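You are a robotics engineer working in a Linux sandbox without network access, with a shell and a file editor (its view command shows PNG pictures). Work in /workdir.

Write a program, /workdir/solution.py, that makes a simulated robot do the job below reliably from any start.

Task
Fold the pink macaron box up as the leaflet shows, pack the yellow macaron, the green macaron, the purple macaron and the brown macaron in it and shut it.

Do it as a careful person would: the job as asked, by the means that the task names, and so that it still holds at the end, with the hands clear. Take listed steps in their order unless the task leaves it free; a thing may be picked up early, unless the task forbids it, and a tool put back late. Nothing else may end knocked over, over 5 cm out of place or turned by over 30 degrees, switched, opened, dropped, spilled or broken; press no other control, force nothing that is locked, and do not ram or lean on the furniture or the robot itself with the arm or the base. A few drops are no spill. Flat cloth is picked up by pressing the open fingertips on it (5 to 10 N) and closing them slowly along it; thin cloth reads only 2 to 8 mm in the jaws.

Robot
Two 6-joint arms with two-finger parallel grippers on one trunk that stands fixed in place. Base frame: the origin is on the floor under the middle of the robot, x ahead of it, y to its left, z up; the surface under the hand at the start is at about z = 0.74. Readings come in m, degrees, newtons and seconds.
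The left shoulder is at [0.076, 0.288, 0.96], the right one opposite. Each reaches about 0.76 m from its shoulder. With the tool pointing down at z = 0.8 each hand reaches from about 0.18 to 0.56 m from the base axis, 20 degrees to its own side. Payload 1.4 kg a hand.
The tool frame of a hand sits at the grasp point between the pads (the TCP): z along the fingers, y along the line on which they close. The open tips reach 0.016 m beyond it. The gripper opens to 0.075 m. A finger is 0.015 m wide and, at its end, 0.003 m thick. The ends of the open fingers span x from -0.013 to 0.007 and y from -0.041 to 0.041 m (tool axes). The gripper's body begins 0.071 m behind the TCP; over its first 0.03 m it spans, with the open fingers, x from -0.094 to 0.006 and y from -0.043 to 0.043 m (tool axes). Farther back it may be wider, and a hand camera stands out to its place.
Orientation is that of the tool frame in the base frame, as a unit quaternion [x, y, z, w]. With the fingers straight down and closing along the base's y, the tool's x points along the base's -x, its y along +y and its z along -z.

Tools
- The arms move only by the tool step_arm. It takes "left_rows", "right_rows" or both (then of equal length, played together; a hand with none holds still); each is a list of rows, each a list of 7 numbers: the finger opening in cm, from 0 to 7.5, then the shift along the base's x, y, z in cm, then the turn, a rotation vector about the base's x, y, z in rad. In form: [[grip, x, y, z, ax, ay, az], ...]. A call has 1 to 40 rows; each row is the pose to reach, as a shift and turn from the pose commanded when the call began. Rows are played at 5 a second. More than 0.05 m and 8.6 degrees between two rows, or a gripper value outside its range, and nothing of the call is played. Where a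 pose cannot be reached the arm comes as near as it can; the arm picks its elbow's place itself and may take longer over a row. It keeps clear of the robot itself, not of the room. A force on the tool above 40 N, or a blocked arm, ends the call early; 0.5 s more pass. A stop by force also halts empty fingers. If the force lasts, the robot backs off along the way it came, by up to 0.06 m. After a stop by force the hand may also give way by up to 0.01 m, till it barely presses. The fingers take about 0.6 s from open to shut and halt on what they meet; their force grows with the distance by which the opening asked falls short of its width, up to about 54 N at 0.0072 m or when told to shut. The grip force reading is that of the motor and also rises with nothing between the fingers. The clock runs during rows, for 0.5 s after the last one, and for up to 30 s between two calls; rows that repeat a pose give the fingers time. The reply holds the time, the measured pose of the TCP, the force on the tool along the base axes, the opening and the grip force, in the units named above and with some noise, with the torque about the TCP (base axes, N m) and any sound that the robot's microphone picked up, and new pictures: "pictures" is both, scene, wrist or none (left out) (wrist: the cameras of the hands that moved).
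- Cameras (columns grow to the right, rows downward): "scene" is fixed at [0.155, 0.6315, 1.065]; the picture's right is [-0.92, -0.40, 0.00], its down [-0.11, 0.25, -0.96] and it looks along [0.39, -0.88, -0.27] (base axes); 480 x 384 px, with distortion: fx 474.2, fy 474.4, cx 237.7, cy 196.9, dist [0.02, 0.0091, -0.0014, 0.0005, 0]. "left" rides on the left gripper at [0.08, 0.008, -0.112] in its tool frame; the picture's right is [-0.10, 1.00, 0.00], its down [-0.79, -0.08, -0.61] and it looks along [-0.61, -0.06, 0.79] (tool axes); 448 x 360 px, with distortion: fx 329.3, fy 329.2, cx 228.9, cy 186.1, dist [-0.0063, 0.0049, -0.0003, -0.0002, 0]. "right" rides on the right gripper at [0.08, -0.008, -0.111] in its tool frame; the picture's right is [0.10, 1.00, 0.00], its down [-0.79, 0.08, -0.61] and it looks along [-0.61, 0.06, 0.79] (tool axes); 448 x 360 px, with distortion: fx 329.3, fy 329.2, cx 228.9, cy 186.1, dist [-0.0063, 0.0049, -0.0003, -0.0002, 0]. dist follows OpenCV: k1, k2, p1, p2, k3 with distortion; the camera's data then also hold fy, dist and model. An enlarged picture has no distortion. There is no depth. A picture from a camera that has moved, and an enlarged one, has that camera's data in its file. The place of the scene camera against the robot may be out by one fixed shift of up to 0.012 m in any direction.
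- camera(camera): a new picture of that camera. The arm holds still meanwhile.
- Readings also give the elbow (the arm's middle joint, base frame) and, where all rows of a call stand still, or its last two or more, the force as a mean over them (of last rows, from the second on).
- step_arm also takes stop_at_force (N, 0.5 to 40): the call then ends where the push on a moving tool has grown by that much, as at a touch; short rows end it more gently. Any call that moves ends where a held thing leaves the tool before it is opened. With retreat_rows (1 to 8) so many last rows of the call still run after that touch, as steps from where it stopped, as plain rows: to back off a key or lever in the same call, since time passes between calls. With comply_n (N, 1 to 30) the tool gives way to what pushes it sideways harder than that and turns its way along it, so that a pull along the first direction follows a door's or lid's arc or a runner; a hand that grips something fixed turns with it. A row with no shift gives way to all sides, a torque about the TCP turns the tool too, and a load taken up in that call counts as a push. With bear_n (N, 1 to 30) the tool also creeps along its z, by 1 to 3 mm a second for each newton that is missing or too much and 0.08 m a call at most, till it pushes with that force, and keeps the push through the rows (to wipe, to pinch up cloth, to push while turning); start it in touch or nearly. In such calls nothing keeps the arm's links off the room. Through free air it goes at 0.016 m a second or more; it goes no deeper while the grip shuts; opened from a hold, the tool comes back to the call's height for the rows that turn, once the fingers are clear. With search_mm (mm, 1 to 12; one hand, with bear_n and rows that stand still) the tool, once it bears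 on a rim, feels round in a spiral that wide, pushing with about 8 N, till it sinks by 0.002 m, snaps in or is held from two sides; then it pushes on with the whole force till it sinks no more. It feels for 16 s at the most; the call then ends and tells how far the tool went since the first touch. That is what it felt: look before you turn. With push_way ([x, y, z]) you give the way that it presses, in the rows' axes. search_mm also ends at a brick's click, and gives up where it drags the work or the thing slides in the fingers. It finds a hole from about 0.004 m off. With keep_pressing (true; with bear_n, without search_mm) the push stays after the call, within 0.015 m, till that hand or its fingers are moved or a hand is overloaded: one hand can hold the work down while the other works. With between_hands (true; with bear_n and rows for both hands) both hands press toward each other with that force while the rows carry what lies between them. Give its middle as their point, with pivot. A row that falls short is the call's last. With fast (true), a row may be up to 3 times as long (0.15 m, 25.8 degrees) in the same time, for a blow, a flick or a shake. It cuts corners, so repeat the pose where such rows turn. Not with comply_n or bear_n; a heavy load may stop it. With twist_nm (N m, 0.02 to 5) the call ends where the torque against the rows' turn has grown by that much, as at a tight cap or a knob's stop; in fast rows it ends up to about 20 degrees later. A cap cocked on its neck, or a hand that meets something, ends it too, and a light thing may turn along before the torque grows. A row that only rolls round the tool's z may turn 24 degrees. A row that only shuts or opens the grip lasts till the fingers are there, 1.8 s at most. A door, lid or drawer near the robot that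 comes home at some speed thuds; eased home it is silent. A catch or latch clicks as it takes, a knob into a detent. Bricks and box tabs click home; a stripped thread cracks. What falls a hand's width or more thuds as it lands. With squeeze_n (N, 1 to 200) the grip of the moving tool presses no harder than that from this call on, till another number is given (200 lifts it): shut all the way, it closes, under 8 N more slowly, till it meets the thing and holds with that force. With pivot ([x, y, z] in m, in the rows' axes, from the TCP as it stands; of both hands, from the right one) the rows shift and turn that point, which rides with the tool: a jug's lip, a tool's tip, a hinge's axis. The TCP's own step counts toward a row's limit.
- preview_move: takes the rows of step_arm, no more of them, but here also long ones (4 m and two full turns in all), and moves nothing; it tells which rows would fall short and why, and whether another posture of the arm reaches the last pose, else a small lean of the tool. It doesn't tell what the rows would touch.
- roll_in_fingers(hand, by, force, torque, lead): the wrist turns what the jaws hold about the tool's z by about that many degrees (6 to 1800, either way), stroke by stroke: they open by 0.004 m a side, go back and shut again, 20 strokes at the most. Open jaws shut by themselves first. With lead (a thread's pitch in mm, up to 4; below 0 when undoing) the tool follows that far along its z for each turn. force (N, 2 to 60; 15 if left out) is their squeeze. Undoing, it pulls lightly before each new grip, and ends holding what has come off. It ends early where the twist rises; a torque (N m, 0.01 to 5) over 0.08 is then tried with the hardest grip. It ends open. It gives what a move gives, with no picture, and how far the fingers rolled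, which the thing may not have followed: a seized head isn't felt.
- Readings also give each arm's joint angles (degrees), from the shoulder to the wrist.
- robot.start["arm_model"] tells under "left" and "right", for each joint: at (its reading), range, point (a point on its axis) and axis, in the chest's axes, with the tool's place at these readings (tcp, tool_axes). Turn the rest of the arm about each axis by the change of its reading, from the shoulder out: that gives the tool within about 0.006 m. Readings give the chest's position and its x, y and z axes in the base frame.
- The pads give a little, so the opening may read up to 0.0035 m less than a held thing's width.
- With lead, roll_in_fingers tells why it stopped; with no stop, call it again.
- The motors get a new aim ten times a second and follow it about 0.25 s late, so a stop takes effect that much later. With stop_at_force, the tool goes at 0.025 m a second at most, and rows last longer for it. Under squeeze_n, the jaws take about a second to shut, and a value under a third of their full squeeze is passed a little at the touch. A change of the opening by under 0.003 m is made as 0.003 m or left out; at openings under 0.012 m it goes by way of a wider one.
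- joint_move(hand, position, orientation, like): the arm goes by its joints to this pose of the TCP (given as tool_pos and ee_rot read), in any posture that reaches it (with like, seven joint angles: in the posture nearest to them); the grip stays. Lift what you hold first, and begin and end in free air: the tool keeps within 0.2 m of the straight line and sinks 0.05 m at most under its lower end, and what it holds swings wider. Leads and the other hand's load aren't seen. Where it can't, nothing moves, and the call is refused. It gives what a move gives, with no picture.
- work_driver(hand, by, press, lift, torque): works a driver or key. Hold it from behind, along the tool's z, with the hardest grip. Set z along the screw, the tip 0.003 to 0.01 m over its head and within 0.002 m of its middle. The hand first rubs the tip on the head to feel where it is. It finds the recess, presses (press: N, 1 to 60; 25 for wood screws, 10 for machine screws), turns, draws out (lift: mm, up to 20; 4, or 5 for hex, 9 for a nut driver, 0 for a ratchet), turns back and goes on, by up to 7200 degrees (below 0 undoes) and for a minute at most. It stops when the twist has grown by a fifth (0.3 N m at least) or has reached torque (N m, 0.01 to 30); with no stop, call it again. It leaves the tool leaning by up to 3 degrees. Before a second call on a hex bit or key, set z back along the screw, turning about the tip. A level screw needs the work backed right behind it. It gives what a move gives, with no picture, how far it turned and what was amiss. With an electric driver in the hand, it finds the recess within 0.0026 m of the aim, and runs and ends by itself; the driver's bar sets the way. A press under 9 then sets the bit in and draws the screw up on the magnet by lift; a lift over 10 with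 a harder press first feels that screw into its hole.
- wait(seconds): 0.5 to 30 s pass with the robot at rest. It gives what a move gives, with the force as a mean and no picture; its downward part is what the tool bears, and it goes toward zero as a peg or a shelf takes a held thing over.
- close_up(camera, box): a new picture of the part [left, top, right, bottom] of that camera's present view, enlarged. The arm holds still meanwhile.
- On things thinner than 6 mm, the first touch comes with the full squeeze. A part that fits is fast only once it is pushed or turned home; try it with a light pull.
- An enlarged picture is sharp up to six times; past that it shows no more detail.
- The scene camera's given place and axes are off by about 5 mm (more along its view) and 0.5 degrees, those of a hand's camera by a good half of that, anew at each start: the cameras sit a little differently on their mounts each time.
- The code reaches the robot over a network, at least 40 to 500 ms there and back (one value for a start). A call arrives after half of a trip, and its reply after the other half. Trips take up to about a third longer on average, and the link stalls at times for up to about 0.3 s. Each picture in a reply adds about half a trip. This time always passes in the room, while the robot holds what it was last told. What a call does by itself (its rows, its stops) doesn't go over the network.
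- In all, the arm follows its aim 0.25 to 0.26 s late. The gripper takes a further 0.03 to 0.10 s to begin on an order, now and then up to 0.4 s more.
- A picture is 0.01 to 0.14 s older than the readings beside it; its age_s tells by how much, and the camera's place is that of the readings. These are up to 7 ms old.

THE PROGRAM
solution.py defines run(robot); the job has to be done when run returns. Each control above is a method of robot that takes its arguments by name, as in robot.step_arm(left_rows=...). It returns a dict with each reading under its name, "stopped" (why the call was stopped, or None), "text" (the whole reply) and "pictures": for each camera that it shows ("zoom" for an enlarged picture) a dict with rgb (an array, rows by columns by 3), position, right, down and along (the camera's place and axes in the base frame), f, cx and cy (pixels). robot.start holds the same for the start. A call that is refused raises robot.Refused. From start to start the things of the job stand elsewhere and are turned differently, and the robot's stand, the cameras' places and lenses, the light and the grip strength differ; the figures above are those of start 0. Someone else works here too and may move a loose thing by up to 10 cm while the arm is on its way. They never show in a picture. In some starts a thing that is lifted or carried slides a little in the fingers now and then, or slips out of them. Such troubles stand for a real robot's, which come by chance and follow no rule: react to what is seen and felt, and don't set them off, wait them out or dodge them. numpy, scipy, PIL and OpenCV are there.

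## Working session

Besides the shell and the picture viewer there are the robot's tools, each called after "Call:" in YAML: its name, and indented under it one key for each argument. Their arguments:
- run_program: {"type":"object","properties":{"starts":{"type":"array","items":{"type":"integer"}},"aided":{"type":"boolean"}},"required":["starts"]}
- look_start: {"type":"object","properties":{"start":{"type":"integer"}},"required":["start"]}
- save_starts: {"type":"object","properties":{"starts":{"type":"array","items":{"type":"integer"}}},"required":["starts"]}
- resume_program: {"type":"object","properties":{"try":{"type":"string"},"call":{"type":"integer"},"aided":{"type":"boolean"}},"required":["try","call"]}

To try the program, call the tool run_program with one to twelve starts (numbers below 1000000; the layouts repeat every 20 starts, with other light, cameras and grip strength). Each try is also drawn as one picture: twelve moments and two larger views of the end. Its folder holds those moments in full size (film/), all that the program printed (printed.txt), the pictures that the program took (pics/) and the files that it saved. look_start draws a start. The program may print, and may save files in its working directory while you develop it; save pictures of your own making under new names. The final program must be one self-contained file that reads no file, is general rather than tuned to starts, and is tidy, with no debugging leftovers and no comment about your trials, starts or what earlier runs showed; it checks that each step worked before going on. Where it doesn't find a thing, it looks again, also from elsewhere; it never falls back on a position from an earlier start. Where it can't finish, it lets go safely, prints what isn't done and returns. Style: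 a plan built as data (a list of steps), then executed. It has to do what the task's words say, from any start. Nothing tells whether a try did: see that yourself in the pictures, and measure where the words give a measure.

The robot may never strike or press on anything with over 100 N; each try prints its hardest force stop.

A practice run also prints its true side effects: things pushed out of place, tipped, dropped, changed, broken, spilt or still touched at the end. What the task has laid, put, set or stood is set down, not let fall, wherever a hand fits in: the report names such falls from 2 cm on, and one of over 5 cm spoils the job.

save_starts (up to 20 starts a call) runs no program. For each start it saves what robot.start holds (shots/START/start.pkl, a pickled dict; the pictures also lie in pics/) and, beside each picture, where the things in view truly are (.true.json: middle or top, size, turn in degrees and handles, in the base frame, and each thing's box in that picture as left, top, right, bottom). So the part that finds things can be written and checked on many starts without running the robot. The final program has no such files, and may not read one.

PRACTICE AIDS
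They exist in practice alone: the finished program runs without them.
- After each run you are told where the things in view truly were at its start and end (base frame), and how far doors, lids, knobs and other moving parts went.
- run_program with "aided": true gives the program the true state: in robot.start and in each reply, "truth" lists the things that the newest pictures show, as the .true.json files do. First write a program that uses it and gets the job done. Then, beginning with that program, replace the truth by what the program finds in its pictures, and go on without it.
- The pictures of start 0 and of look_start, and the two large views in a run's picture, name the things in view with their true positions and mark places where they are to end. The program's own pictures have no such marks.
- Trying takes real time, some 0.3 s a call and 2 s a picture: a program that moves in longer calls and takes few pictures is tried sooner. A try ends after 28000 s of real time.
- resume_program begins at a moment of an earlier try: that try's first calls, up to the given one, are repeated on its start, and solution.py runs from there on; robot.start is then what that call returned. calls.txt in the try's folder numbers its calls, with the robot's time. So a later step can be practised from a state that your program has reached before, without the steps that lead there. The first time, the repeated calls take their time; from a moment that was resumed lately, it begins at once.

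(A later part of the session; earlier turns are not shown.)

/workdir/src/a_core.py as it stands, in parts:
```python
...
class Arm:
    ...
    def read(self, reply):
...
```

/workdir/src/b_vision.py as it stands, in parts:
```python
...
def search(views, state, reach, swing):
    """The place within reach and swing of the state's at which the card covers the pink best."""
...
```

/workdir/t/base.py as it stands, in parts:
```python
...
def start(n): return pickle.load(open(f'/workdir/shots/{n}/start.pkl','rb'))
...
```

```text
truly, parts that move: pink macaron box back wall turns from 90 (shut) to 0 (open) degrees: -0 at the start, -1.3 to 90.6 on the way, 87.5 at the end; pink macaron box left back ear turns from 90 (shut) to 0 (open) degrees: 0 at the start, -74.5 to 169.9 on the way, 89.4 at the end; pink macaron box lid turns from 90 (shut) to 0 (open) degrees: -0 at the start, -1.7 to 94.4 on the way, 93.6 at the end; pink macaron box left lid wing turns from 90 (shut) to 0 (open) degrees: 0 at the start, 0 to 172 on the way, 97.6 at the end; pink macaron box right back ear turns from 90 (shut) to 0 (open) degrees: 0 at the start, -78.9 to 167.2 on the way, 89.5 at the end; pink macaron box left side turns from 90 (shut) to 0 (open) degrees: -0 at the start, -0 to 159.6 on the way, 89.7 at the end; pink macaron box wall top turns from 90 (shut) to 0 (open) degrees: -0 at the start, -0 to 109.2 on the way, 88.6 at the end; pink macaron box inner wall turns from 90 (shut) to 0 (open) degrees: 0 at the start, -2.3 to 111 on the way, 90.5 at the end
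3x2 12x2 21x2 | x=338 y=76 yaw=-1 bac~38 fbe~90 lid=94 fw=98 nbe~90 far~90 rid=89 inn=90 nfe=90 fro=89 nea=91 ffe=90 fla=86 nw=97

start 1046: the program ran to its end; ended at 1263 s after 644 calls; force stops 0; side effects: none; picture: runs/100_start1046/film.png
truly, at the start (base frame, m): pink macaron box middle [0.337, -0.035, 0.741], turned 162.0 degrees; macaron middle [0.545, 0.12, 0.757], turned 90.0 degrees; pink macaron box inside top [0.336, -0.036, 0.743], turned 162.0 degrees; macaron middle [0.545, 0.04, 0.757], turned 130.0 degrees; macaron middle [0.545, -0.04, 0.757], turned 170.0 degrees; macaron middle [0.545, -0.12, 0.757], turned -150.0 degrees; pink macaron box back wall middle [0.306, -0.131, 0.741], turned to -0.0 degrees (shut 90.0, open 0.0); pink macaron box left back ear middle [0.398, -0.159, 0.741], turned to 0.0 degrees (shut 90.0, open 0.0); pink macaron box right back ear middle [0.216, -0.102, 0.741], turned to 0.0 degrees (shut 90.0, open 0.0); pink macaron box lid middle [0.278, -0.222, 0.741], turned to -0.0 degrees (shut 90.0, open 0.0); pink macaron box right front ear middle [0.277, 0.092, 0.741], turned to -0.0 degrees (shut 90.0, open 0.0); pink macaron box inner wall middle [0.384, 0.113, 0.741], turned to 0.0 degrees (shut 90.0, open 0.0); pink macaron box wall top middle [0.375, 0.087, 0.741], turned to -0.0 degrees (shut 90.0, open 0.0); pink macaron box left side middle [0.428, -0.064, 0.741], turned to -0.0 degrees (shut 90.0, open 0.0); pink macaron box right side middle [0.246, -0.006, 0.741], turned to -0.0 degrees (shut 90.0, open 0.0); pink macaron box front wall middle [0.367, 0.061, 0.741], turned to -0.0 degrees (shut 90.0, open 0.0)
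truly, at the end (base frame, m): pink macaron box middle [0.343, 0.076, 0.741], turned 179.0 degrees; pink macaron box inside top [0.343, 0.074, 0.743], turned 179.0 degrees; pink macaron box wall top middle [0.344, 0.149, 0.79], turned to 86.6 degrees (shut 90.0, open 0.0); pink macaron box front wall middle [0.345, 0.153, 0.766], turned to 89.4 degrees (shut 90.0, open 0.0); pink macaron box inner wall middle [0.344, 0.145, 0.766], turned to 92.6 degrees (shut 90.0, open 0.0); pink macaron box lid flap middle [0.344, 0.141, 0.764], turned to 84.7 degrees (shut 90.0, open 0.0); pink macaron box lid middle [0.343, 0.069, 0.786], turned to 94.9 degrees (shut 90.0, open 0.0); pink macaron box right lid wing middle [0.278, 0.072, 0.768], turned to 97.3 degrees (shut 90.0, open 0.0); pink macaron box right side middle [0.272, 0.077, 0.766], turned to 90.8 degrees (shut 90.0, open 0.0); pink macaron box left lid wing middle [0.408, 0.07, 0.768], turned to 96.2 degrees (shut 90.0, open 0.0); pink macaron box left side middle [0.415, 0.074, 0.766], turned to 89.7 degrees (shut 90.0, open 0.0); pink macaron box back wall middle [0.341, -0.002, 0.766], turned to 87.6 degrees (shut 90.0, open 0.0); pink macaron box right back ear middle [0.297, 0.003, 0.765], turned to 89.5 degrees (shut 90.0, open 0.0); beaded ring middle [0.33, 0.395, 0.745], turned -90.0 degrees; ribbed ring middle [0.425, 0.395, 0.747], turned -90.0 degrees; long plate middle [0.545, 0.0, 0.743], turned -90.0 degrees
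truly, parts that move: pink macaron box back wall turns from 90 (shut) to 0 (open) degrees: -0 at the start, -1.4 to 90.5 on the way, 87.6 at the end; pink macaron box left back ear turns from 90 (shut) to 0 (open) degrees: 0 at the start, -76.2 to 166.7 on the way, 89.6 at the end; pink macaron box right back ear turns from 90 (shut) to 0 (open) degrees: 0 at the start, -78.1 to 167.5 on the way, 89.5 at the end; pink macaron box lid turns from 90 (shut) to 0 (open) degrees: -0 at the start, -0.4 to 94.9 on the way, 94.9 at the end; pink macaron box right front ear turns from 90 (shut) to 0 (open) degrees: -0 at the start, -78.2 to 166.2 on the way, 89.6 at the end; pink macaron box inner wall turns from 90 (shut) to 0 (open) degrees: 0 at the start, -4.6 to 110 on the way, 92.6 at the end; pink macaron box wall top turns from 90 (shut) to 0 (open) degrees: -0 at the start, -0 to 113.4 on the way, 86.6 at the end; pink macaron box left side turns from 90 (shut) to 0 (open) degrees: -0 at the start, -0 to 160.3 on the way, 89.7 at the end
 | x=343 y=76 yaw=-1 bac~36 fbe~89 nbe~89 lid=95 nfe=90 inn=93 rid=87 far~89 nea=91 fro=89 fw=96 fla=85 nw=97 ffe=90

start 1051: the program ran to its end; ended at 1503 s after 705 calls; force stops 0; side effects: none; picture: runs/100_start1051/film.png
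truly, at the start (base frame, m): pink macaron box middle [0.261, -0.013, 0.741], turned -173.0 degrees; macaron middle [0.489, 0.117, 0.757], turned 91.0 degrees; pink macaron box inside top [0.261, -0.014, 0.743], turned -173.0 degrees; macaron middle [0.491, 0.037, 0.757], turned 131.0 degrees; macaron middle [0.492, -0.043, 0.757], turned 171.0 degrees; macaron middle [0.493, -0.123, 0.757], turned -149.0 degrees; pink macaron box back wall middle [0.273, -0.113, 0.741], turned to -0.0 degrees (shut 90.0, open 0.0); pink macaron box left back ear middle [0.368, -0.101, 0.741], turned to 0.0 degrees (shut 90.0, open 0.0); pink macaron box lid middle [0.284, -0.208, 0.741], turned to 0.0 degrees (shut 90.0, open 0.0); pink macaron box left lid wing middle [0.369, -0.201, 0.741], turned to 0.0 degrees (shut 90.0, open 0.0); pink macaron box left side middle [0.356, -0.002, 0.741], turned to -0.0 degrees (shut 90.0, open 0.0); pink macaron box right back ear middle [0.178, -0.124, 0.741], turned to 0.0 degrees (shut 90.0, open 0.0); pink macaron box right lid wing middle [0.2, -0.221, 0.741], turned to 0.0 degrees (shut 90.0, open 0.0); pink macaron box inner wall middle [0.243, 0.141, 0.741], turned to 0.0 degrees (shut 90.0, open 0.0); pink macaron box wall top middle [0.246, 0.114, 0.741], turned to -0.0 degrees (shut 90.0, open 0.0); pink macaron box left front ear middle [0.344, 0.1, 0.741], turned to -0.0 degrees (shut 90.0, open 0.0)
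truly, at the end (base frame, m): pink macaron box middle [0.34, 0.073, 0.741], turned 180.0 degrees; pink macaron box inside top [0.34, 0.071, 0.743], turned 180.0 degrees; pink macaron box wall top middle [0.34, 0.146, 0.79], turned to 88.7 degrees (shut 90.0, open 0.0); pink macaron box front wall middle [0.34, 0.15, 0.766], turned to 89.4 degrees (shut 90.0, open 0.0); pink macaron box lid flap middle [0.34, 0.138, 0.764], turned to 84.9 degrees (shut 90.0, open 0.0); pink macaron box lid middle [0.34, 0.066, 0.786], turned to 94.8 degrees (shut 90.0, open 0.0); pink macaron box right lid wing middle [0.275, 0.069, 0.768], turned to 96.3 degrees (shut 90.0, open 0.0); pink macaron box right side middle [0.269, 0.073, 0.766], turned to 91.1 degrees (shut 90.0, open 0.0); pink macaron box left lid wing middle [0.405, 0.068, 0.768], turned to 96.3 degrees (shut 90.0, open 0.0); pink macaron box left side middle [0.411, 0.072, 0.766], turned to 89.6 degrees (shut 90.0, open 0.0); pink macaron box back wall middle [0.339, -0.005, 0.766], turned to 87.6 degrees (shut 90.0, open 0.0); pink macaron box right back ear middle [0.295, 0.0, 0.765], turned to 89.5 degrees (shut 90.0, open 0.0); long plate middle [0.493, -0.003, 0.743], turned -88.0 degrees; roller handle middle [0.47, 0.395, 0.767], turned -90.0 degrees; leaflet middle [0.648, -0.006, 0.873], turned -89.0 degrees
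truly, parts that move: pink macaron box back wall turns from 90 (shut) to 0 (open) degrees: -0 at the start, -1.4 to 90.5 on the way, 87.6 at the end; pink macaron box left back ear turns from 90 (shut) to 0 (open) degrees: 0 at the start, -77.6 to 166.3 on the way, 89.5 at the end; pink macaron box lid turns from 90 (shut) to 0 (open) degrees: 0 at the start, -1.8 to 94.8 on the way, 94.8 at the end; pink macaron box left lid wing turns from 90 (shut) to 0 (open) degrees: 0 at the start, -0.8 to 172 on the way, 96.3 at the end; pink macaron box left side turns from 90 (shut) to 0 (open) degrees: -0 at the start, -0 to 160.8 on the way, 89.6 at the end; pink macaron box right back ear turns from 90 (shut) to 0 (open) degrees: 0 at the start, -76.5 to 167 on the way, 89.5 at the end; pink macaron box right lid wing turns from 90 (shut) to 0 (open) degrees: 0 at the start, 0 to 172 on the way, 96.3 at the end; pink macaron box inner wall turns from 90 (shut) to 0 (open) degrees: 0 at the start, -1.4 to 110.1 on the way, 90.5 at the end
 | x=340 y=73 bac~35 fbe~90 lid=95 fw=96 far~90 nbe~90 nw=96 inn=90 rid=89 ffe=90 fro=89 fla=85 nfe=90 nea=91

start 1054: the program ran to its end; ended at 1256 s after 686 calls; force stops 0; side effects: none; picture: runs/100_start1054/film.png
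truly, at the start (base frame, m): pink macaron box middle [0.384, 0.032, 0.741], turned -162.0 degrees; macaron middle [0.595, 0.07, 0.757], turned 90.0 degrees; pink macaron box inside top [0.385, 0.03, 0.743], turned -162.0 degrees; macaron middle [0.595, -0.01, 0.757], turned 130.0 degrees; macaron middle [0.595, -0.09, 0.757], turned 170.0 degrees; macaron middle [0.595, -0.17, 0.757], turned -150.0 degrees; pink macaron box right lid wing middle [0.363, -0.184, 0.741], turned to 0.0 degrees (shut 90.0, open 0.0); pink macaron box front wall middle [0.354, 0.128, 0.741], turned to -0.0 degrees (shut 90.0, open 0.0); pink macaron box right front ear middle [0.262, 0.101, 0.741], turned to -0.0 degrees (shut 90.0, open 0.0); pink macaron box wall top middle [0.345, 0.154, 0.741], turned to -0.0 degrees (shut 90.0, open 0.0); pink macaron box inner wall middle [0.337, 0.18, 0.741], turned to 0.0 degrees (shut 90.0, open 0.0); pink macaron box right back ear middle [0.323, -0.092, 0.741], turned to 0.0 degrees (shut 90.0, open 0.0); pink macaron box lid middle [0.443, -0.155, 0.741], turned to 0.0 degrees (shut 90.0, open 0.0); pink macaron box right side middle [0.293, 0.003, 0.741], turned to -0.0 degrees (shut 90.0, open 0.0); pink macaron box back wall middle [0.414, -0.064, 0.741], turned to -0.0 degrees (shut 90.0, open 0.0); pink macaron box lid flap middle [0.47, -0.242, 0.741], turned to 0.0 degrees (shut 90.0, open 0.0)
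truly, at the end (base frame, m): pink macaron box middle [0.346, 0.074, 0.741], turned -180.0 degrees; pink macaron box inside top [0.346, 0.072, 0.743], turned -180.0 degrees; pink macaron box wall top middle [0.346, 0.148, 0.79], turned to 88.3 degrees (shut 90.0, open 0.0); pink macaron box front wall middle [0.346, 0.151, 0.766], turned to 89.4 degrees (shut 90.0, open 0.0); pink macaron box inner wall middle [0.346, 0.144, 0.766], turned to 90.8 degrees (shut 90.0, open 0.0); pink macaron box lid flap middle [0.346, 0.139, 0.764], turned to 84.9 degrees (shut 90.0, open 0.0); pink macaron box lid middle [0.346, 0.067, 0.787], turned to 94.8 degrees (shut 90.0, open 0.0); pink macaron box right side middle [0.275, 0.074, 0.766], turned to 90.6 degrees (shut 90.0, open 0.0); pink macaron box right lid wing middle [0.28, 0.069, 0.768], turned to 94.3 degrees (shut 90.0, open 0.0); pink macaron box left lid wing middle [0.412, 0.07, 0.768], turned to 94.7 degrees (shut 90.0, open 0.0); pink macaron box left side middle [0.418, 0.074, 0.766], turned to 89.6 degrees (shut 90.0, open 0.0); pink macaron box back wall middle [0.346, -0.004, 0.766], turned to 87.6 degrees (shut 90.0, open 0.0); pink macaron box right back ear middle [0.302, 0.0, 0.765], turned to 89.5 degrees (shut 90.0, open 0.0); beaded ring middle [0.38, 0.345, 0.745], turned -90.0 degrees; ribbed ring middle [0.475, 0.345, 0.747], turned -90.0 degrees; spacer ring middle [0.38, 0.435, 0.745], turned -90.0 degrees
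truly, parts that move: pink macaron box right lid wing turns from 90 (shut) to 0 (open) degrees: 0 at the start, 0 to 172 on the way, 94.3 at the end; pink macaron box front wall turns from 90 (shut) to 0 (open) degrees: -0 at the start, -0.1 to 90.5 on the way, 89.4 at the end; pink macaron box right front ear turns from 90 (shut) to 0 (open) degrees: -0 at the start, -77.8 to 165.1 on the way, 89.6 at the end; pink macaron box wall top turns from 90 (shut) to 0 (open) degrees: -0 at the start, -0 to 101.9 on the way, 88.3 at the end; pink macaron box inner wall turns from 90 (shut) to 0 (open) degrees: 0 at the start, -3.6 to 111 on the way, 90.8 at the end; pink macaron box right back ear turns from 90 (shut) to 0 (open) degrees: 0 at the start, -77.8 to 167.2 on the way, 89.5 at the end; pink macaron box lid turns from 90 (shut) to 0 (open) degrees: 0 at the start, -1.6 to 94.8 on the way, 94.8 at the end; pink macaron box right side turns from 90 (shut) to 0 (open) degrees: -0 at the start, -0 to 160.8 on the way, 90.6 at the end
 | x=346 y=74 nw=94 fro=89 nfe=90 rid=88 inn=91 nbe~89 lid=95 nea=91 bac~34 fla=85 ffe=90 far~89 fbe~90 fw=95

start 1022: the program ran to its end; ended at 1460 s after 745 calls; force stops 0; side effects: none; picture: runs/100_start1022/film.png
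truly, at the start (base frame, m): pink macaron box middle [0.332, -0.008, 0.741], turned -173.0 degrees; macaron middle [0.535, 0.101, 0.757], turned 91.0 degrees; pink macaron box inside top [0.332, -0.009, 0.743], turned -173.0 degrees; macaron middle [0.537, 0.021, 0.757], turned 131.0 degrees; macaron middle [0.538, -0.059, 0.757], turned 171.0 degrees; macaron middle [0.54, -0.139, 0.757], turned -149.0 degrees; pink macaron box right back ear middle [0.249, -0.118, 0.741], turned to 0.0 degrees (shut 90.0, open 0.0); pink macaron box back wall middle [0.343, -0.108, 0.741], turned to -0.0 degrees (shut 90.0, open 0.0); spacer ring middle [0.33, 0.435, 0.745], turned -90.0 degrees; pink macaron box right lid wing middle [0.27, -0.216, 0.741], turned to 0.0 degrees (shut 90.0, open 0.0); pink macaron box lid middle [0.355, -0.203, 0.741], turned to 0.0 degrees (shut 90.0, open 0.0); pink macaron box right side middle [0.237, -0.019, 0.741], turned to -0.0 degrees (shut 90.0, open 0.0); beaded ring middle [0.33, 0.345, 0.745], turned -90.0 degrees; roller axle middle [0.44, 0.56, 0.845], turned -90.0 degrees; pink macaron box left back ear middle [0.438, -0.096, 0.741], turned to 0.0 degrees (shut 90.0, open 0.0); pink macaron box left lid wing middle [0.44, -0.196, 0.741], turned to 0.0 degrees (shut 90.0, open 0.0)
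truly, at the end (base frame, m): pink macaron box middle [0.335, 0.074, 0.741], turned 179.0 degrees; pink macaron box inside top [0.335, 0.073, 0.743], turned 179.0 degrees; pink macaron box wall top middle [0.337, 0.148, 0.79], turned to 88.2 degrees (shut 90.0, open 0.0); pink macaron box front wall middle [0.337, 0.151, 0.766], turned to 89.4 degrees (shut 90.0, open 0.0); pink macaron box inner wall middle [0.337, 0.144, 0.766], turned to 90.9 degrees (shut 90.0, open 0.0); pink macaron box lid flap middle [0.337, 0.139, 0.763], turned to 84.6 degrees (shut 90.0, open 0.0); pink macaron box lid middle [0.335, 0.067, 0.786], turned to 95.1 degrees (shut 90.0, open 0.0); pink macaron box right side middle [0.264, 0.076, 0.766], turned to 90.5 degrees (shut 90.0, open 0.0); pink macaron box right lid wing middle [0.27, 0.071, 0.768], turned to 95.9 degrees (shut 90.0, open 0.0); pink macaron box left lid wing middle [0.4, 0.068, 0.768], turned to 97.3 degrees (shut 90.0, open 0.0); pink macaron box left side middle [0.407, 0.073, 0.766], turned to 89.7 degrees (shut 90.0, open 0.0); pink macaron box back wall middle [0.333, -0.003, 0.766], turned to 87.6 degrees (shut 90.0, open 0.0); beaded ring middle [0.33, 0.345, 0.745], turned -90.0 degrees; pink macaron box right back ear middle [0.289, 0.002, 0.765], turned to 89.5 degrees (shut 90.0, open 0.0); ribbed ring middle [0.425, 0.345, 0.747], turned -90.0 degrees; roller handle middle [0.52, 0.345, 0.767], turned -90.0 degrees
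truly, parts that move: pink macaron box right back ear turns from 90 (shut) to 0 (open) degrees: 0 at the start, -76.6 to 167.8 on the way, 89.5 at the end; pink macaron box back wall turns from 90 (shut) to 0 (open) degrees: -0 at the start, -1.4 to 90.6 on the way, 87.6 at the end; pink macaron box right lid wing turns from 90 (shut) to 0 (open) degrees: 0 at the start, 0 to 172 on the way, 95.9 at the end; pink macaron box lid turns from 90 (shut) to 0 (open) degrees: 0 at the start, -4.9 to 95.1 on the way, 95.1 at the end; pink macaron box right side turns from 90 (shut) to 0 (open) degrees: -0 at the start, -0 to 160.5 on the way, 90.5 at the end; pink macaron box left back ear turns from 90 (shut) to 0 (open) degrees: 0 at the start, -52.8 to 168.4 on the way, 89.5 at the end; pink macaron box left lid wing turns from 90 (shut) to 0 (open) degrees: 0 at the start, -1.2 to 172 on the way, 97.3 at the end; pink macaron box inner wall turns from 90 (shut) to 0 (open) degrees: 0 at the start, 0 to 110.1 on the way, 90.9 at the end
3x3 | x=335 y=74 yaw=-1 nbe~89 bac~35 nw=96 lid=95 nea=90 fbe~90 fw=97 inn=91 rid=88 fro=89 nfe=90 fla=85 ffe=90 far~89

start 1007: the program ran to its end; ended at 1521 s after 741 calls; force stops 0; side effects: none; picture: runs/100_start1007/film.png
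truly, at the start (base frame, m): pink macaron box middle [0.323, 0.026, 0.741], turned -178.0 degrees; macaron middle [0.492, 0.042, 0.757], turned 86.0 degrees; pink macaron box inside top [0.323, 0.024, 0.743], turned -178.0 degrees; macaron middle [0.487, -0.038, 0.757], turned 126.0 degrees; macaron middle [0.481, -0.118, 0.757], turned 166.0 degrees; macaron middle [0.475, -0.198, 0.757], turned -154.0 degrees; pink macaron box front wall middle [0.32, 0.127, 0.741], turned to -0.0 degrees (shut 90.0, open 0.0); pink macaron box wall top middle [0.319, 0.154, 0.741], turned to -0.0 degrees (shut 90.0, open 0.0); pink macaron box lid middle [0.329, -0.17, 0.741], turned to 0.0 degrees (shut 90.0, open 0.0); pink macaron box inner wall middle [0.318, 0.181, 0.741], turned to 0.0 degrees (shut 90.0, open 0.0); pink macaron box left lid wing middle [0.414, -0.171, 0.741], turned to 0.0 degrees (shut 90.0, open 0.0); pink macaron box lid flap middle [0.331, -0.261, 0.741], turned to 0.0 degrees (shut 90.0, open 0.0); pink macaron box left front ear middle [0.415, 0.131, 0.741], turned to -0.0 degrees (shut 90.0, open 0.0); pink macaron box back wall middle [0.326, -0.075, 0.741], turned to -0.0 degrees (shut 90.0, open 0.0); pink macaron box left back ear middle [0.421, -0.071, 0.741], turned to 0.0 degrees (shut 90.0, open 0.0); pink macaron box left side middle [0.418, 0.029, 0.741], turned to -0.0 degrees (shut 90.0, open 0.0)
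truly, at the end (base frame, m): pink macaron box middle [0.339, 0.071, 0.741], turned -180.0 degrees; pink macaron box inside top [0.339, 0.069, 0.743], turned -180.0 degrees; pink macaron box wall top middle [0.339, 0.144, 0.79], turned to 88.2 degrees (shut 90.0, open 0.0); pink macaron box front wall middle [0.339, 0.148, 0.766], turned to 89.4 degrees (shut 90.0, open 0.0); pink macaron box inner wall middle [0.339, 0.14, 0.766], turned to 90.9 degrees (shut 90.0, open 0.0); pink macaron box lid flap middle [0.339, 0.136, 0.763], turned to 84.6 degrees (shut 90.0, open 0.0); pink macaron box lid middle [0.339, 0.064, 0.786], turned to 95.0 degrees (shut 90.0, open 0.0); pink macaron box right side middle [0.268, 0.07, 0.766], turned to 91.2 degrees (shut 90.0, open 0.0); pink macaron box right lid wing middle [0.275, 0.066, 0.768], turned to 97.8 degrees (shut 90.0, open 0.0); beaded ring middle [0.28, 0.295, 0.745], turned -90.0 degrees; ribbed ring middle [0.375, 0.295, 0.747], turned -90.0 degrees; pink macaron box left lid wing middle [0.404, 0.066, 0.768], turned to 97.3 degrees (shut 90.0, open 0.0); pink macaron box left side middle [0.411, 0.071, 0.766], turned to 89.7 degrees (shut 90.0, open 0.0); pink macaron box back wall middle [0.34, -0.007, 0.766], turned to 87.6 degrees (shut 90.0, open 0.0); pink macaron box right back ear middle [0.296, -0.003, 0.765], turned to 89.5 degrees (shut 90.0, open 0.0); roller handle middle [0.47, 0.295, 0.767], turned -90.0 degrees
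truly, parts that move: pink macaron box front wall turns from 90 (shut) to 0 (open) degrees: -0 at the start, -0.1 to 90.5 on the way, 89.4 at the end; pink macaron box wall top turns from 90 (shut) to 0 (open) degrees: -0 at the start, -0 to 102.1 on the way, 88.2 at the end; pink macaron box lid turns from 90 (shut) to 0 (open) degrees: 0 at the start, -1.7 to 95.1 on the way, 95 at the end; pink macaron box inner wall turns from 90 (shut) to 0 (open) degrees: 0 at the start, -3 to 110.8 on the way, 90.9 at the end; pink macaron box left lid wing turns from 90 (shut) to 0 (open) degrees: 0 at the start, -0.4 to 172 on the way, 97.3 at the end; pink macaron box lid flap turns from 90 (shut) to 0 (open) degrees: 0 at the start, -13.1 to 130.3 on the way, 84.6 at the end; pink macaron box left front ear turns from 90 (shut) to 0 (open) degrees: -0 at the start, -77.5 to 167.2 on the way, 89.6 at the end; pink macaron box back wall turns from 90 (shut) to 0 (open) degrees: -0 at the start, -1.4 to 90.6 on the way, 87.6 at the end
21x2 | x=339 y=71 fro=89 rid=88 lid=95 inn=91 fw~98 fla=85 ffe=90 bac~39 fbe~90 far~90 nfe=90 nw=98 nea=91 nbe~90

start 1032: the program ran to its end; ended at 1341 s after 670 calls; force stops 0; side effects: none; picture: runs/100_start1032/film.png
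truly, at the start (base frame, m): pink macaron box middle [0.391, 0.002, 0.741], turned 163.0 degrees; macaron middle [0.586, 0.148, 0.757], turned 91.0 degrees; pink macaron box inside top [0.39, 0.001, 0.743], turned 163.0 degrees; macaron middle [0.588, 0.068, 0.757], turned 131.0 degrees; macaron middle [0.59, -0.012, 0.757], turned 171.0 degrees; macaron middle [0.591, -0.092, 0.757], turned -149.0 degrees; pink macaron box back wall middle [0.362, -0.094, 0.741], turned to -0.0 degrees (shut 90.0, open 0.0); pink macaron box right back ear middle [0.271, -0.066, 0.741], turned to 0.0 degrees (shut 90.0, open 0.0); pink macaron box right front ear middle [0.329, 0.128, 0.741], turned to -0.0 degrees (shut 90.0, open 0.0); pink macaron box lid middle [0.335, -0.186, 0.741], turned to -0.0 degrees (shut 90.0, open 0.0); pink macaron box right lid wing middle [0.252, -0.164, 0.741], turned to 0.0 degrees (shut 90.0, open 0.0); pink macaron box inner wall middle [0.435, 0.151, 0.741], turned to 0.0 degrees (shut 90.0, open 0.0); pink macaron box wall top middle [0.428, 0.125, 0.741], turned to -0.0 degrees (shut 90.0, open 0.0); pink macaron box front wall middle [0.42, 0.099, 0.741], turned to -0.0 degrees (shut 90.0, open 0.0); pink macaron box right side middle [0.299, 0.03, 0.741], turned to -0.0 degrees (shut 90.0, open 0.0); pink macaron box left back ear middle [0.454, -0.121, 0.741], turned to 0.0 degrees (shut 90.0, open 0.0)
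truly, at the end (base frame, m): pink macaron box middle [0.339, 0.07, 0.741], turned -180.0 degrees; pink macaron box inside top [0.339, 0.068, 0.743], turned -180.0 degrees; pink macaron box wall top middle [0.338, 0.144, 0.79], turned to 88.4 degrees (shut 90.0, open 0.0); pink macaron box front wall middle [0.338, 0.147, 0.766], turned to 89.4 degrees (shut 90.0, open 0.0); pink macaron box inner wall middle [0.338, 0.14, 0.766], turned to 90.8 degrees (shut 90.0, open 0.0); pink macaron box right front ear middle [0.296, 0.143, 0.766], turned to 89.6 degrees (shut 90.0, open 0.0); pink macaron box lid flap middle [0.338, 0.135, 0.763], turned to 84.6 degrees (shut 90.0, open 0.0); pink macaron box lid middle [0.339, 0.063, 0.786], turned to 95.1 degrees (shut 90.0, open 0.0); pink macaron box right lid wing middle [0.274, 0.065, 0.768], turned to 96.5 degrees (shut 90.0, open 0.0); pink macaron box right side middle [0.267, 0.07, 0.766], turned to 90.0 degrees (shut 90.0, open 0.0); pink macaron box left lid wing middle [0.403, 0.066, 0.768], turned to 96.9 degrees (shut 90.0, open 0.0); pink macaron box left side middle [0.41, 0.071, 0.766], turned to 89.7 degrees (shut 90.0, open 0.0); pink macaron box back wall middle [0.339, -0.008, 0.766], turned to 87.6 degrees (shut 90.0, open 0.0); pink macaron box right back ear middle [0.295, -0.004, 0.765], turned to 89.4 degrees (shut 90.0, open 0.0); beaded ring middle [0.38, 0.395, 0.745], turned -90.0 degrees; spacer ring middle [0.38, 0.485, 0.745], turned -90.0 degrees
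truly, parts that move: pink macaron box back wall turns from 90 (shut) to 0 (open) degrees: -0 at the start, -1.4 to 90.5 on the way, 87.6 at the end; pink macaron box right back ear turns from 90 (shut) to 0 (open) degrees: 0 at the start, -75.4 to 164.2 on the way, 89.4 at the end; pink macaron box right front ear turns from 90 (shut) to 0 (open) degrees: -0 at the start, -75.5 to 166.2 on the way, 89.6 at the end; pink macaron box lid turns from 90 (shut) to 0 (open) degrees: -0 at the start, -1.6 to 95.1 on the way, 95.1 at the end; pink macaron box right lid wing turns from 90 (shut) to 0 (open) degrees: 0 at the start, 0 to 172 on the way, 96.5 at the end; pink macaron box inner wall turns from 90 (shut) to 0 (open) degrees: 0 at the start, -3 to 110.3 on the way, 90.8 at the end; pink macaron box wall top turns from 90 (shut) to 0 (open) degrees: -0 at the start, -0 to 103.9 on the way, 88.4 at the end; pink macaron box front wall turns from 90 (shut) to 0 (open) degrees: -0 at the start, -0.1 to 90.5 on the way, 89.4 at the end
 | x=339 y=70 bac~35 nbe~90 nfe=90 lid=95 nw=96 inn=91 rid=88 fro=89 nea=90 fbe~90 fla=85 fw=97 ffe=90 far~90

start 1025: the program ran to its end; ended at 1527 s after 750 calls; force stops 2, the hardest at 40 N; side effects: none; picture: runs/100_start1025/film.png
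truly, at the start (base frame, m): pink macaron box middle [0.318, 0.009, 0.741], turned -174.0 degrees; macaron middle [0.544, 0.131, 0.757], turned 87.0 degrees; pink macaron box inside top [0.318, 0.007, 0.743], turned -174.0 degrees; macaron middle [0.539, 0.052, 0.757], turned 127.0 degrees; macaron middle [0.535, -0.028, 0.757], turned 167.0 degrees; macaron middle [0.53, -0.108, 0.757], turned -153.0 degrees; roller axle middle [0.44, 0.61, 0.845], turned -90.0 degrees; spacer ring middle [0.33, 0.485, 0.745], turned -90.0 degrees; pink macaron box back wall middle [0.327, -0.092, 0.741], turned to -0.0 degrees (shut 90.0, open 0.0); pink macaron box right back ear middle [0.232, -0.1, 0.741], turned to 0.0 degrees (shut 90.0, open 0.0); pink macaron box lid middle [0.336, -0.187, 0.741], turned to 0.0 degrees (shut 90.0, open 0.0); pink macaron box right lid wing middle [0.252, -0.198, 0.741], turned to 0.0 degrees (shut 90.0, open 0.0); fluted ring middle [0.425, 0.485, 0.744], turned -90.0 degrees; pink macaron box left back ear middle [0.422, -0.082, 0.741], turned to 0.0 degrees (shut 90.0, open 0.0); beaded ring middle [0.33, 0.395, 0.745], turned -90.0 degrees; pink macaron box left lid wing middle [0.422, -0.182, 0.741], turned to 0.0 degrees (shut 90.0, open 0.0)
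truly, at the end (base frame, m): pink macaron box middle [0.334, 0.071, 0.741], turned 179.0 degrees; pink macaron box wall top middle [0.335, 0.144, 0.79], turned to 78.1 degrees (shut 90.0, open 0.0); pink macaron box front wall middle [0.335, 0.147, 0.766], turned to 89.5 degrees (shut 90.0, open 0.0); pink macaron box inner wall middle [0.335, 0.14, 0.767], turned to 100.9 degrees (shut 90.0, open 0.0); pink macaron box lid flap middle [0.334, 0.136, 0.765], turned to 85.2 degrees (shut 90.0, open 0.0); pink macaron box lid middle [0.334, 0.063, 0.787], turned to 94.6 degrees (shut 90.0, open 0.0); pink macaron box right lid wing middle [0.269, 0.067, 0.769], turned to 97.8 degrees (shut 90.0, open 0.0); pink macaron box right side middle [0.263, 0.071, 0.766], turned to 91.1 degrees (shut 90.0, open 0.0); pink macaron box left lid wing middle [0.399, 0.065, 0.769], turned to 97.0 degrees (shut 90.0, open 0.0); pink macaron box left side middle [0.405, 0.07, 0.766], turned to 89.7 degrees (shut 90.0, open 0.0); pink macaron box back wall middle [0.333, -0.007, 0.766], turned to 87.5 degrees (shut 90.0, open 0.0); pink macaron box right back ear middle [0.289, -0.002, 0.765], turned to 89.5 degrees (shut 90.0, open 0.0); ribbed ring middle [0.425, 0.395, 0.747], turned -90.0 degrees; long plate middle [0.537, 0.011, 0.743], turned -93.0 degrees; roller handle middle [0.52, 0.395, 0.767], turned -90.0 degrees; guide ring middle [0.52, 0.485, 0.744], turned -90.0 degrees
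truly, parts that move: pink macaron box back wall turns from 90 (shut) to 0 (open) degrees: -0 at the start, -1.4 to 90.5 on the way, 87.5 at the end; pink macaron box right back ear turns from 90 (shut) to 0 (open) degrees: 0 at the start, -78.8 to 172 on the way, 89.5 at the end; pink macaron box lid turns from 90 (shut) to 0 (open) degrees: 0 at the start, -0.4 to 94.6 on the way, 94.6 at the end; pink macaron box right lid wing turns from 90 (shut) to 0 (open) degrees: 0 at the start, 0 to 172 on the way, 97.8 at the end; pink macaron box left back ear turns from 90 (shut) to 0 (open) degrees: 0 at the start, -77.4 to 167.3 on the way, 89.4 at the end; pink macaron box left lid wing turns from 90 (shut) to 0 (open) degrees: 0 at the start, -0.3 to 172 on the way, 97 at the end; pink macaron box inner wall turns from 90 (shut) to 0 (open) degrees: 0 at the start, -0.2 to 110.5 on the way, 100.9 at the end; pink macaron box wall top turns from 90 (shut) to 0 (open) degrees: -0 at the start, -0 to 102.5 on the way, 78.1 at the end
fold the near side up: the move was stopped: stopped in row 6 (left hand): the force on the tool passed its limit at 40 N (the readings are from after the stop); the commanded pose is now the measured one
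fold the near front ear in: the move was stopped: stopped in row 9 (left hand): the force on the tool passed its limit at 40 N (the readings are from after the stop); the commanded pose is now the measured one
3x2 7x2 14x2 | x=334 y=71 yaw=-1 bac~37 nbe~90 lid=95 nw=98 fbe~90 fw=97 inn=101 rid=78 fro=90 fla=85 ffe=90 nfe=90 nea=91 far=90

start 1043: the program ran to its end; ended at 1196 s after 669 calls; force stops 0; side effects: none; picture: runs/100_start1043/film.png
truly, at the start (base frame, m): pink macaron box middle [0.322, 0.075, 0.741], turned 157.0 degrees; macaron middle [0.539, 0.169, 0.757], turned 90.0 degrees; pink macaron box inside top [0.321, 0.073, 0.743], turned 157.0 degrees; macaron middle [0.539, 0.089, 0.757], turned 130.0 degrees; macaron middle [0.538, 0.009, 0.757], turned 170.0 degrees; macaron middle [0.538, -0.071, 0.757], turned -150.0 degrees; pink macaron box inner wall middle [0.383, 0.217, 0.741], turned to 0.0 degrees (shut 90.0, open 0.0); pink macaron box wall top middle [0.372, 0.192, 0.741], turned to -0.0 degrees (shut 90.0, open 0.0); pink macaron box left lid wing middle [0.322, -0.142, 0.741], turned to 0.0 degrees (shut 90.0, open 0.0); pink macaron box left back ear middle [0.37, -0.055, 0.741], turned to 0.0 degrees (shut 90.0, open 0.0); pink macaron box front wall middle [0.361, 0.167, 0.741], turned to -0.0 degrees (shut 90.0, open 0.0); pink macaron box lid middle [0.244, -0.106, 0.741], turned to -0.0 degrees (shut 90.0, open 0.0); pink macaron box back wall middle [0.282, -0.018, 0.741], turned to -0.0 degrees (shut 90.0, open 0.0); pink macaron box right front ear middle [0.274, 0.206, 0.741], turned to -0.0 degrees (shut 90.0, open 0.0); pink macaron box left front ear middle [0.45, 0.131, 0.741], turned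 to -0.0 degrees (shut 90.0, open 0.0); pink macaron box lid flap middle [0.209, -0.189, 0.741], turned to 0.0 degrees (shut 90.0, open 0.0)
truly, at the end (base frame, m): pink macaron box middle [0.346, 0.074, 0.741], turned 179.0 degrees; pink macaron box wall top middle [0.347, 0.147, 0.79], turned to 83.4 degrees (shut 90.0, open 0.0); pink macaron box front wall middle [0.347, 0.151, 0.766], turned to 89.4 degrees (shut 90.0, open 0.0); pink macaron box right front ear middle [0.304, 0.148, 0.766], turned to 89.6 degrees (shut 90.0, open 0.0); pink macaron box inner wall middle [0.347, 0.144, 0.767], turned to 95.7 degrees (shut 90.0, open 0.0); pink macaron box lid flap middle [0.347, 0.139, 0.765], turned to 85.1 degrees (shut 90.0, open 0.0); pink macaron box lid middle [0.346, 0.067, 0.787], turned to 94.6 degrees (shut 90.0, open 0.0); pink macaron box right lid wing middle [0.281, 0.07, 0.768], turned to 95.1 degrees (shut 90.0, open 0.0); pink macaron box right side middle [0.274, 0.075, 0.766], turned to 89.6 degrees (shut 90.0, open 0.0); pink macaron box left lid wing middle [0.411, 0.069, 0.769], turned to 95.9 degrees (shut 90.0, open 0.0); pink macaron box left side middle [0.418, 0.073, 0.766], turned to 89.6 degrees (shut 90.0, open 0.0); pink macaron box back wall middle [0.345, -0.004, 0.766], turned to 87.5 degrees (shut 90.0, open 0.0); pink macaron box right back ear middle [0.301, 0.001, 0.766], turned to 89.5 degrees (shut 90.0, open 0.0); long plate middle [0.538, 0.049, 0.743], turned -90.0 degrees; ribbed ring middle [0.425, 0.445, 0.747], turned -90.0 degrees; leaflet middle [0.692, 0.053, 0.873], turned -89.0 degrees
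truly, parts that move: pink macaron box inner wall turns from 90 (shut) to 0 (open) degrees: 0 at the start, -4.7 to 110.7 on the way, 95.7 at the end; pink macaron box wall top turns from 90 (shut) to 0 (open) degrees: -0 at the start, -0 to 111 on the way, 83.4 at the end; pink macaron box left lid wing turns from 90 (shut) to 0 (open) degrees: 0 at the start, -0.6 to 172 on the way, 95.9 at the end; pink macaron box left back ear turns from 90 (shut) to 0 (open) degrees: 0 at the start, -75.3 to 167.3 on the way, 89.6 at the end; pink macaron box front wall turns from 90 (shut) to 0 (open) degrees: -0 at the start, -0.1 to 90.5 on the way, 89.4 at the end; pink macaron box lid turns from 90 (shut) to 0 (open) degrees: -0 at the start, -0.4 to 94.6 on the way, 94.6 at the end; pink macaron box back wall turns from 90 (shut) to 0 (open) degrees: -0 at the start, -1.3 to 90.5 on the way, 87.5 at the end; pink macaron box right front ear turns from 90 (shut) to 0 (open) degrees: -0 at the start, -76.4 to 166.4 on the way, 89.6 at the end
14x2 | x=346 y=74 yaw=-1 inn=96 rid=83 fw=96 fbe~88 fro=89 lid=95 bac~34 nfe=90 ffe=90 fla=85 nea=90 far~89 nbe~88 nw=95

start 1056: the program ran to its end; ended at 1702 s after 950 calls; force stops 0; side effects: none; picture: runs/100_start1056/film.png
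truly, at the start (base frame, m): pink macaron box middle [0.229, 0.154, 0.741], turned -175.0 degrees; macaron middle [0.444, 0.177, 0.757], turned 86.0 degrees; pink macaron box inside top [0.229, 0.152, 0.743], turned -175.0 degrees; macaron middle [0.439, 0.098, 0.757], turned 126.0 degrees; macaron middle [0.434, 0.018, 0.757], turned 166.0 degrees; macaron middle [0.428, -0.062, 0.757], turned -154.0 degrees; pink macaron box left front ear middle [0.316, 0.264, 0.741], turned to -0.0 degrees (shut 90.0, open 0.0); pink macaron box left side middle [0.324, 0.162, 0.741], turned to -0.0 degrees (shut 90.0, open 0.0); pink macaron box wall top middle [0.218, 0.281, 0.741], turned to -0.0 degrees (shut 90.0, open 0.0); pink macaron box front wall middle [0.221, 0.254, 0.741], turned to -0.0 degrees (shut 90.0, open 0.0); pink macaron box inner wall middle [0.216, 0.308, 0.741], turned to 0.0 degrees (shut 90.0, open 0.0); roller handle middle [0.42, 0.445, 0.767], turned -90.0 degrees; pink macaron box lid middle [0.245, -0.042, 0.741], turned to 0.0 degrees (shut 90.0, open 0.0); ribbed ring middle [0.325, 0.445, 0.747], turned -90.0 degrees; pink macaron box left lid wing middle [0.331, -0.038, 0.741], turned to 0.0 degrees (shut 90.0, open 0.0); pink macaron box lid flap middle [0.253, -0.132, 0.741], turned to 0.0 degrees (shut 90.0, open 0.0)
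truly, at the end (base frame, m): pink macaron box middle [0.309, 0.069, 0.741], turned 179.0 degrees; pink macaron box inside top [0.309, 0.068, 0.743], turned 179.0 degrees; pink macaron box wall top middle [0.311, 0.143, 0.79], turned to 88.4 degrees (shut 90.0, open 0.0); pink macaron box front wall middle [0.311, 0.146, 0.766], turned to 89.4 degrees (shut 90.0, open 0.0); pink macaron box inner wall middle [0.311, 0.139, 0.766], turned to 90.7 degrees (shut 90.0, open 0.0); pink macaron box lid flap middle [0.311, 0.134, 0.763], turned to 84.6 degrees (shut 90.0, open 0.0); pink macaron box lid middle [0.309, 0.062, 0.786], turned to 95.1 degrees (shut 90.0, open 0.0); pink macaron box right side middle [0.238, 0.071, 0.766], turned to 89.7 degrees (shut 90.0, open 0.0); pink macaron box right lid wing middle [0.244, 0.066, 0.768], turned to 94.6 degrees (shut 90.0, open 0.0); pink macaron box left lid wing middle [0.375, 0.063, 0.768], turned to 94.5 degrees (shut 90.0, open 0.0); pink macaron box left side middle [0.381, 0.068, 0.766], turned to 89.7 degrees (shut 90.0, open 0.0); pink macaron box back wall middle [0.308, -0.008, 0.766], turned to 87.6 degrees (shut 90.0, open 0.0); pink macaron box right back ear middle [0.263, -0.003, 0.766], turned to 89.5 degrees (shut 90.0, open 0.0); long plate middle [0.457, 0.056, 0.743], turned -92.0 degrees; ribbed ring middle [0.325, 0.445, 0.747], turned -90.0 degrees; beaded ring middle [0.23, 0.445, 0.745], turned -90.0 degrees
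truly, parts that move: pink macaron box left front ear turns from 90 (shut) to 0 (open) degrees: -0 at the start, -64.6 to 167 on the way, 89.6 at the end; pink macaron box left side turns from 90 (shut) to 0 (open) degrees: -0 at the start, -0 to 158.5 on the way, 89.7 at the end; pink macaron box wall top turns from 90 (shut) to 0 (open) degrees: -0 at the start, -0 to 112.4 on the way, 88.4 at the end; pink macaron box front wall turns from 90 (shut) to 0 (open) degrees: -0 at the start, -0.1 to 90.5 on the way, 89.4 at the end; pink macaron box inner wall turns from 90 (shut) to 0 (open) degrees: 0 at the start, -3.8 to 111.4 on the way, 90.7 at the end; pink macaron box lid turns from 90 (shut) to 0 (open) degrees: 0 at the start, -1.4 to 95.1 on the way, 95.1 at the end; pink macaron box left lid wing turns from 90 (shut) to 0 (open) degrees: 0 at the start, 0 to 172 on the way, 94.5 at the end; pink macaron box lid flap turns from 90 (shut) to 0 (open) degrees: 0 at the start, -14.9 to 130.1 on the way, 84.6 at the end
2x2 12x2 21x2 | x=309 y=69 yaw=-1 ffe=90 far=90 rid=88 fro=89 inn=91 lid=95 fw=94 fla=85 fbe~90 bac~38 nbe~89 nw=95 nea=90 nfe=90
```

```bash
cd /workdir; cat > t/seat.py <<'E'
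import re,glob,sys
for f in sorted(sum([glob.glob('/workdir/runs/%s_start*/log.txt'%a) for a in sys.argv[1:]],[])):
    t=open(f).read(); m=re.search(r'== 13.*?== 14',t,re.S)
    if not m: continue
    pre=[l for l in t[:m.start()].split('\n') if ' OBS ' in l][-1]; g=lambda l:' '.join(re.findall(r'(?:rid|inn|\by)=\S+',l))
    L=m.group(0).split('\n'); o=[l for l in L if ' OBS ' in l]
    p=[re.sub(r'\s+',' ',re.search(r'aim \[.*?\] off \[.*?\] felt \[.*?\]',l).group(0)).replace('aim ','').replace('off ','').replace('felt ','') for l in L if 'seat_front' in l and '-25' in l]
    end=' '.join(re.findall(r'(?:rid|inn)[=~]\S+',t.split('END')[-1]))
    print(f.split('/')[3][:3],f.split('/')[3][9:],g(pre),'|',g(o[0]),'|',*p,'|',end)
E
python3 t/seat.py 092 093 100
```

```text
092 56 y=20(23) rid=76(80) inn=104(99) | y=22(23) rid=76(80) inn=104(99) | [-0. 67.5 52. ] [ 5.7 -41.6 -28.2] [-1. -0. -0.] [-0. 70. 52.] [ 0.6 -0.7 0.1] [ 0. -1. -24.] | rid=87 inn=92
092 60 y=9(6) rid=92(81) inn=88(98) | y=9(6) rid=92(81) inn=88(98) | [-0. 67.5 52. ] [-0.8 -0.4 0.7] [ 1. -1. -25.] | inn=93 rid=86
092 61 y=23(26) rid=92(82) inn=88(97) | y=25(26) rid=92(82) inn=88(97) | [ 0. 67.5 52. ] [ 2. -0.6 -0.1] [ 1. -1. -24.] | rid=89 inn=90
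092 72 y=16(13) rid=76(82) inn=104(97) | y=18(13) rid=76(82) inn=104(97) | [ 0. 67.5 52. ] [-0.3 -1.9 -0.1] [ 1. -1. -25.] | rid=83 inn=96
092 76 y=19(24) rid=84(81) | y=21(24) rid=84(81) | [ 0. 67.5 52. ] [ 6. -36.3 -28.1] [ 0. -1. -0.] [ 0. 70. 52.] [ 2.1 -4. -2.1] [ 0. -2. -22.] | inn=89 rid=90
092 78 y=17(21) rid=84(81) | y=19(21) rid=84(81) | [ 0. 67.5 52. ] [ 2.5 -1.3 -1.5] [ -2. 1. -23.] | rid=87 inn=92
093 63 y=21(22) | y=22(22) | [ 0. 67.5 52. ] [ -4.3 -29.7 -27.9] [ 2. -2. -1.] [ 0. 70. 52.] [ 3.6 -0.5 -1.4] [ -1. 1. -24.] | inn=90 rid=89
093 64 y=15(13) rid=92(80) inn=88(99) | y=15(13) rid=92(80) inn=88(99) | [-0. 67.5 52. ] [-0.3 -1. -1.3] [ 0. -1. -23.] | rid=89 inn=90
093 65 y=19(21) rid=84(81) | y=19(21) rid=84(81) | [ 0. 67.5 52. ] [ 8.1 -39.6 -30.2] [ 0. -0. -1.] [ 0. 70. 52.] [ 0.5 -1. -0.4] [ 0. -1. -24.] | rid=79 inn=100
093 66 y=11(11) rid=84(81) | y=12(11) rid=84(81) | [-0. 67.5 52. ] [ -3.9 -31.4 -28.2] [ 4. -4. -1.] [-0. 70. 52.] [ 4.3 -0.4 -0. ] [ -3. 0. -23.] | inn=92 rid=87
093 67 y=20(18) rid=84(81) | y=23(18) | [ 0. 67.5 52. ] [0.8 1.3 0.2] [ 0. -1. -25.] | rid=91 inn=88
093 68 y=16(16) rid=92(82) inn=88(97) | y=17(15) rid=92(82) inn=88(97) | [-0. 67.5 52. ] [-0.6 1.1 -1. ] [ 1. -1. -24.] | rid=90 inn=89
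093 69 y=16(17) rid=84(81) | y=18(17) rid=84(81) | [ 0. 67.5 52. ] [ 3.4 -3.9 0.3] [ -3. 3. -26.] | inn=91 rid=88
093 70 y=8(9) rid=92(81) inn=88(98) | y=10(9) rid=92(81) inn=88(98) | [-0. 67.5 52. ] [ 3.6 -0.7 -1.8] [ -2. 0. -23.] | inn=91 rid=88
093 71 y=21(23) rid=84(81) | y=22(23) rid=84(81) | [ 0. 67.5 52. ] [-0.1 2.3 0.8] [ 0. -1. -25.] | rid=86 inn=93
093 73 y=21(27) rid=84(80) inn=96(100) | y=22(26) rid=84(80) inn=96(100) | [-0. 67.5 52. ] [ 1. 2.3 -0.1] [ 0. -1. -24.] | rid=86 inn=93
093 74 y=23(25) rid=84(80) | y=23(25) rid=84(80) | [ 0. 67.5 52. ] [1.6 1.8 0.5] [ -1. 0. -26.] | rid=89 inn=90
100 1007 y=22(20) | y=23(20) | [ 0. 67.5 52. ] [-0.9 -1.5 -2.8] [ 1. -1. -21.] | rid=88 inn=91
100 1022 y=23(24) rid=92(81) inn=88(98) | y=24(24) rid=92(81) inn=88(98) | [ 0. 67.5 52. ] [ 0.6 1.6 -0.4] [ 0. -2. -24.] | inn=91 rid=88
100 1025 y=17(15) rid=76(82) inn=104(97) | y=18(15) rid=76(82) inn=104(97) | [ 0. 67.5 52. ] [-1.1 0.4 1. ] [ -1. 1. -26.] | inn=101 rid=78
100 1032 y=14(13) rid=92(81) inn=88(98) | y=15(13) rid=92(81) inn=88(98) | [-0. 67.5 52. ] [-0.8 0.1 0.2] [ 0. -1. -24.] | inn=91 rid=88
100 1033 y=22(26) rid=92(81) inn=88(98) | y=23(26) rid=92(81) inn=88(98) | [-0. 67.5 52. ] [ -0.4 -36.9 -28.9] [ 0. -1. -1.] [-0. 70. 52.] [ 3.3 1.4 -0.3] [ -0. -1. -22.] | rid=89 inn=90
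100 1043 y=20(22) rid=76(81) inn=104(98) | y=21(22) rid=76(81) inn=104(98) | [ 0. 67.5 52. ] [ 1.9 -1.6 -2.3] [ 0. -1. -22.] | inn=96 rid=83
100 1044 y=16(19) rid=76(80) inn=104(99) | y=16(18) rid=76(80) inn=104(99) | [ 0. 67.5 52. ] [ 1. 2.6 -1.7] [ 1. -0. -25.] | inn=90 rid=90
100 1046 y=13(15) rid=92(82) inn=88(97) | y=15(15) rid=92(82) inn=88(97) | [-0. 67.5 52. ] [ 3.6 -2.4 -1.1] [ -2. 1. -23.] | inn=93 rid=87
100 1051 y=25(27) rid=84(80) inn=96(99) | y=26(27) rid=84(80) inn=96(99) | [ 0. 67.5 52. ] [ 0.8 0.4 -0.6] [ -0. -0. -23.] | inn=90 rid=89
100 1054 y=21(23) rid=76(81) inn=104(98) | y=22(23) rid=76(81) inn=104(98) | [-0. 67.5 52. ] [ 2. -1.5 -1.6] [ -2. 1. -23.] | rid=88 inn=91
100 1056 y=23(22) rid=76(80) inn=104(99) | y=23(21) rid=76(80) inn=104(99) | [-0. 67.5 52. ] [ 2.3 -1.5 -1.9] [ -1. 0. -23.] | rid=88 inn=91
100 62 y=15(12) rid=76(80) inn=104(98) | y=15(12) rid=76(80) inn=104(98) | [ 0. 67.5 52. ] [-2.3 2.2 0.2] [ 1. -2. -24.] | rid=84 inn=95
```

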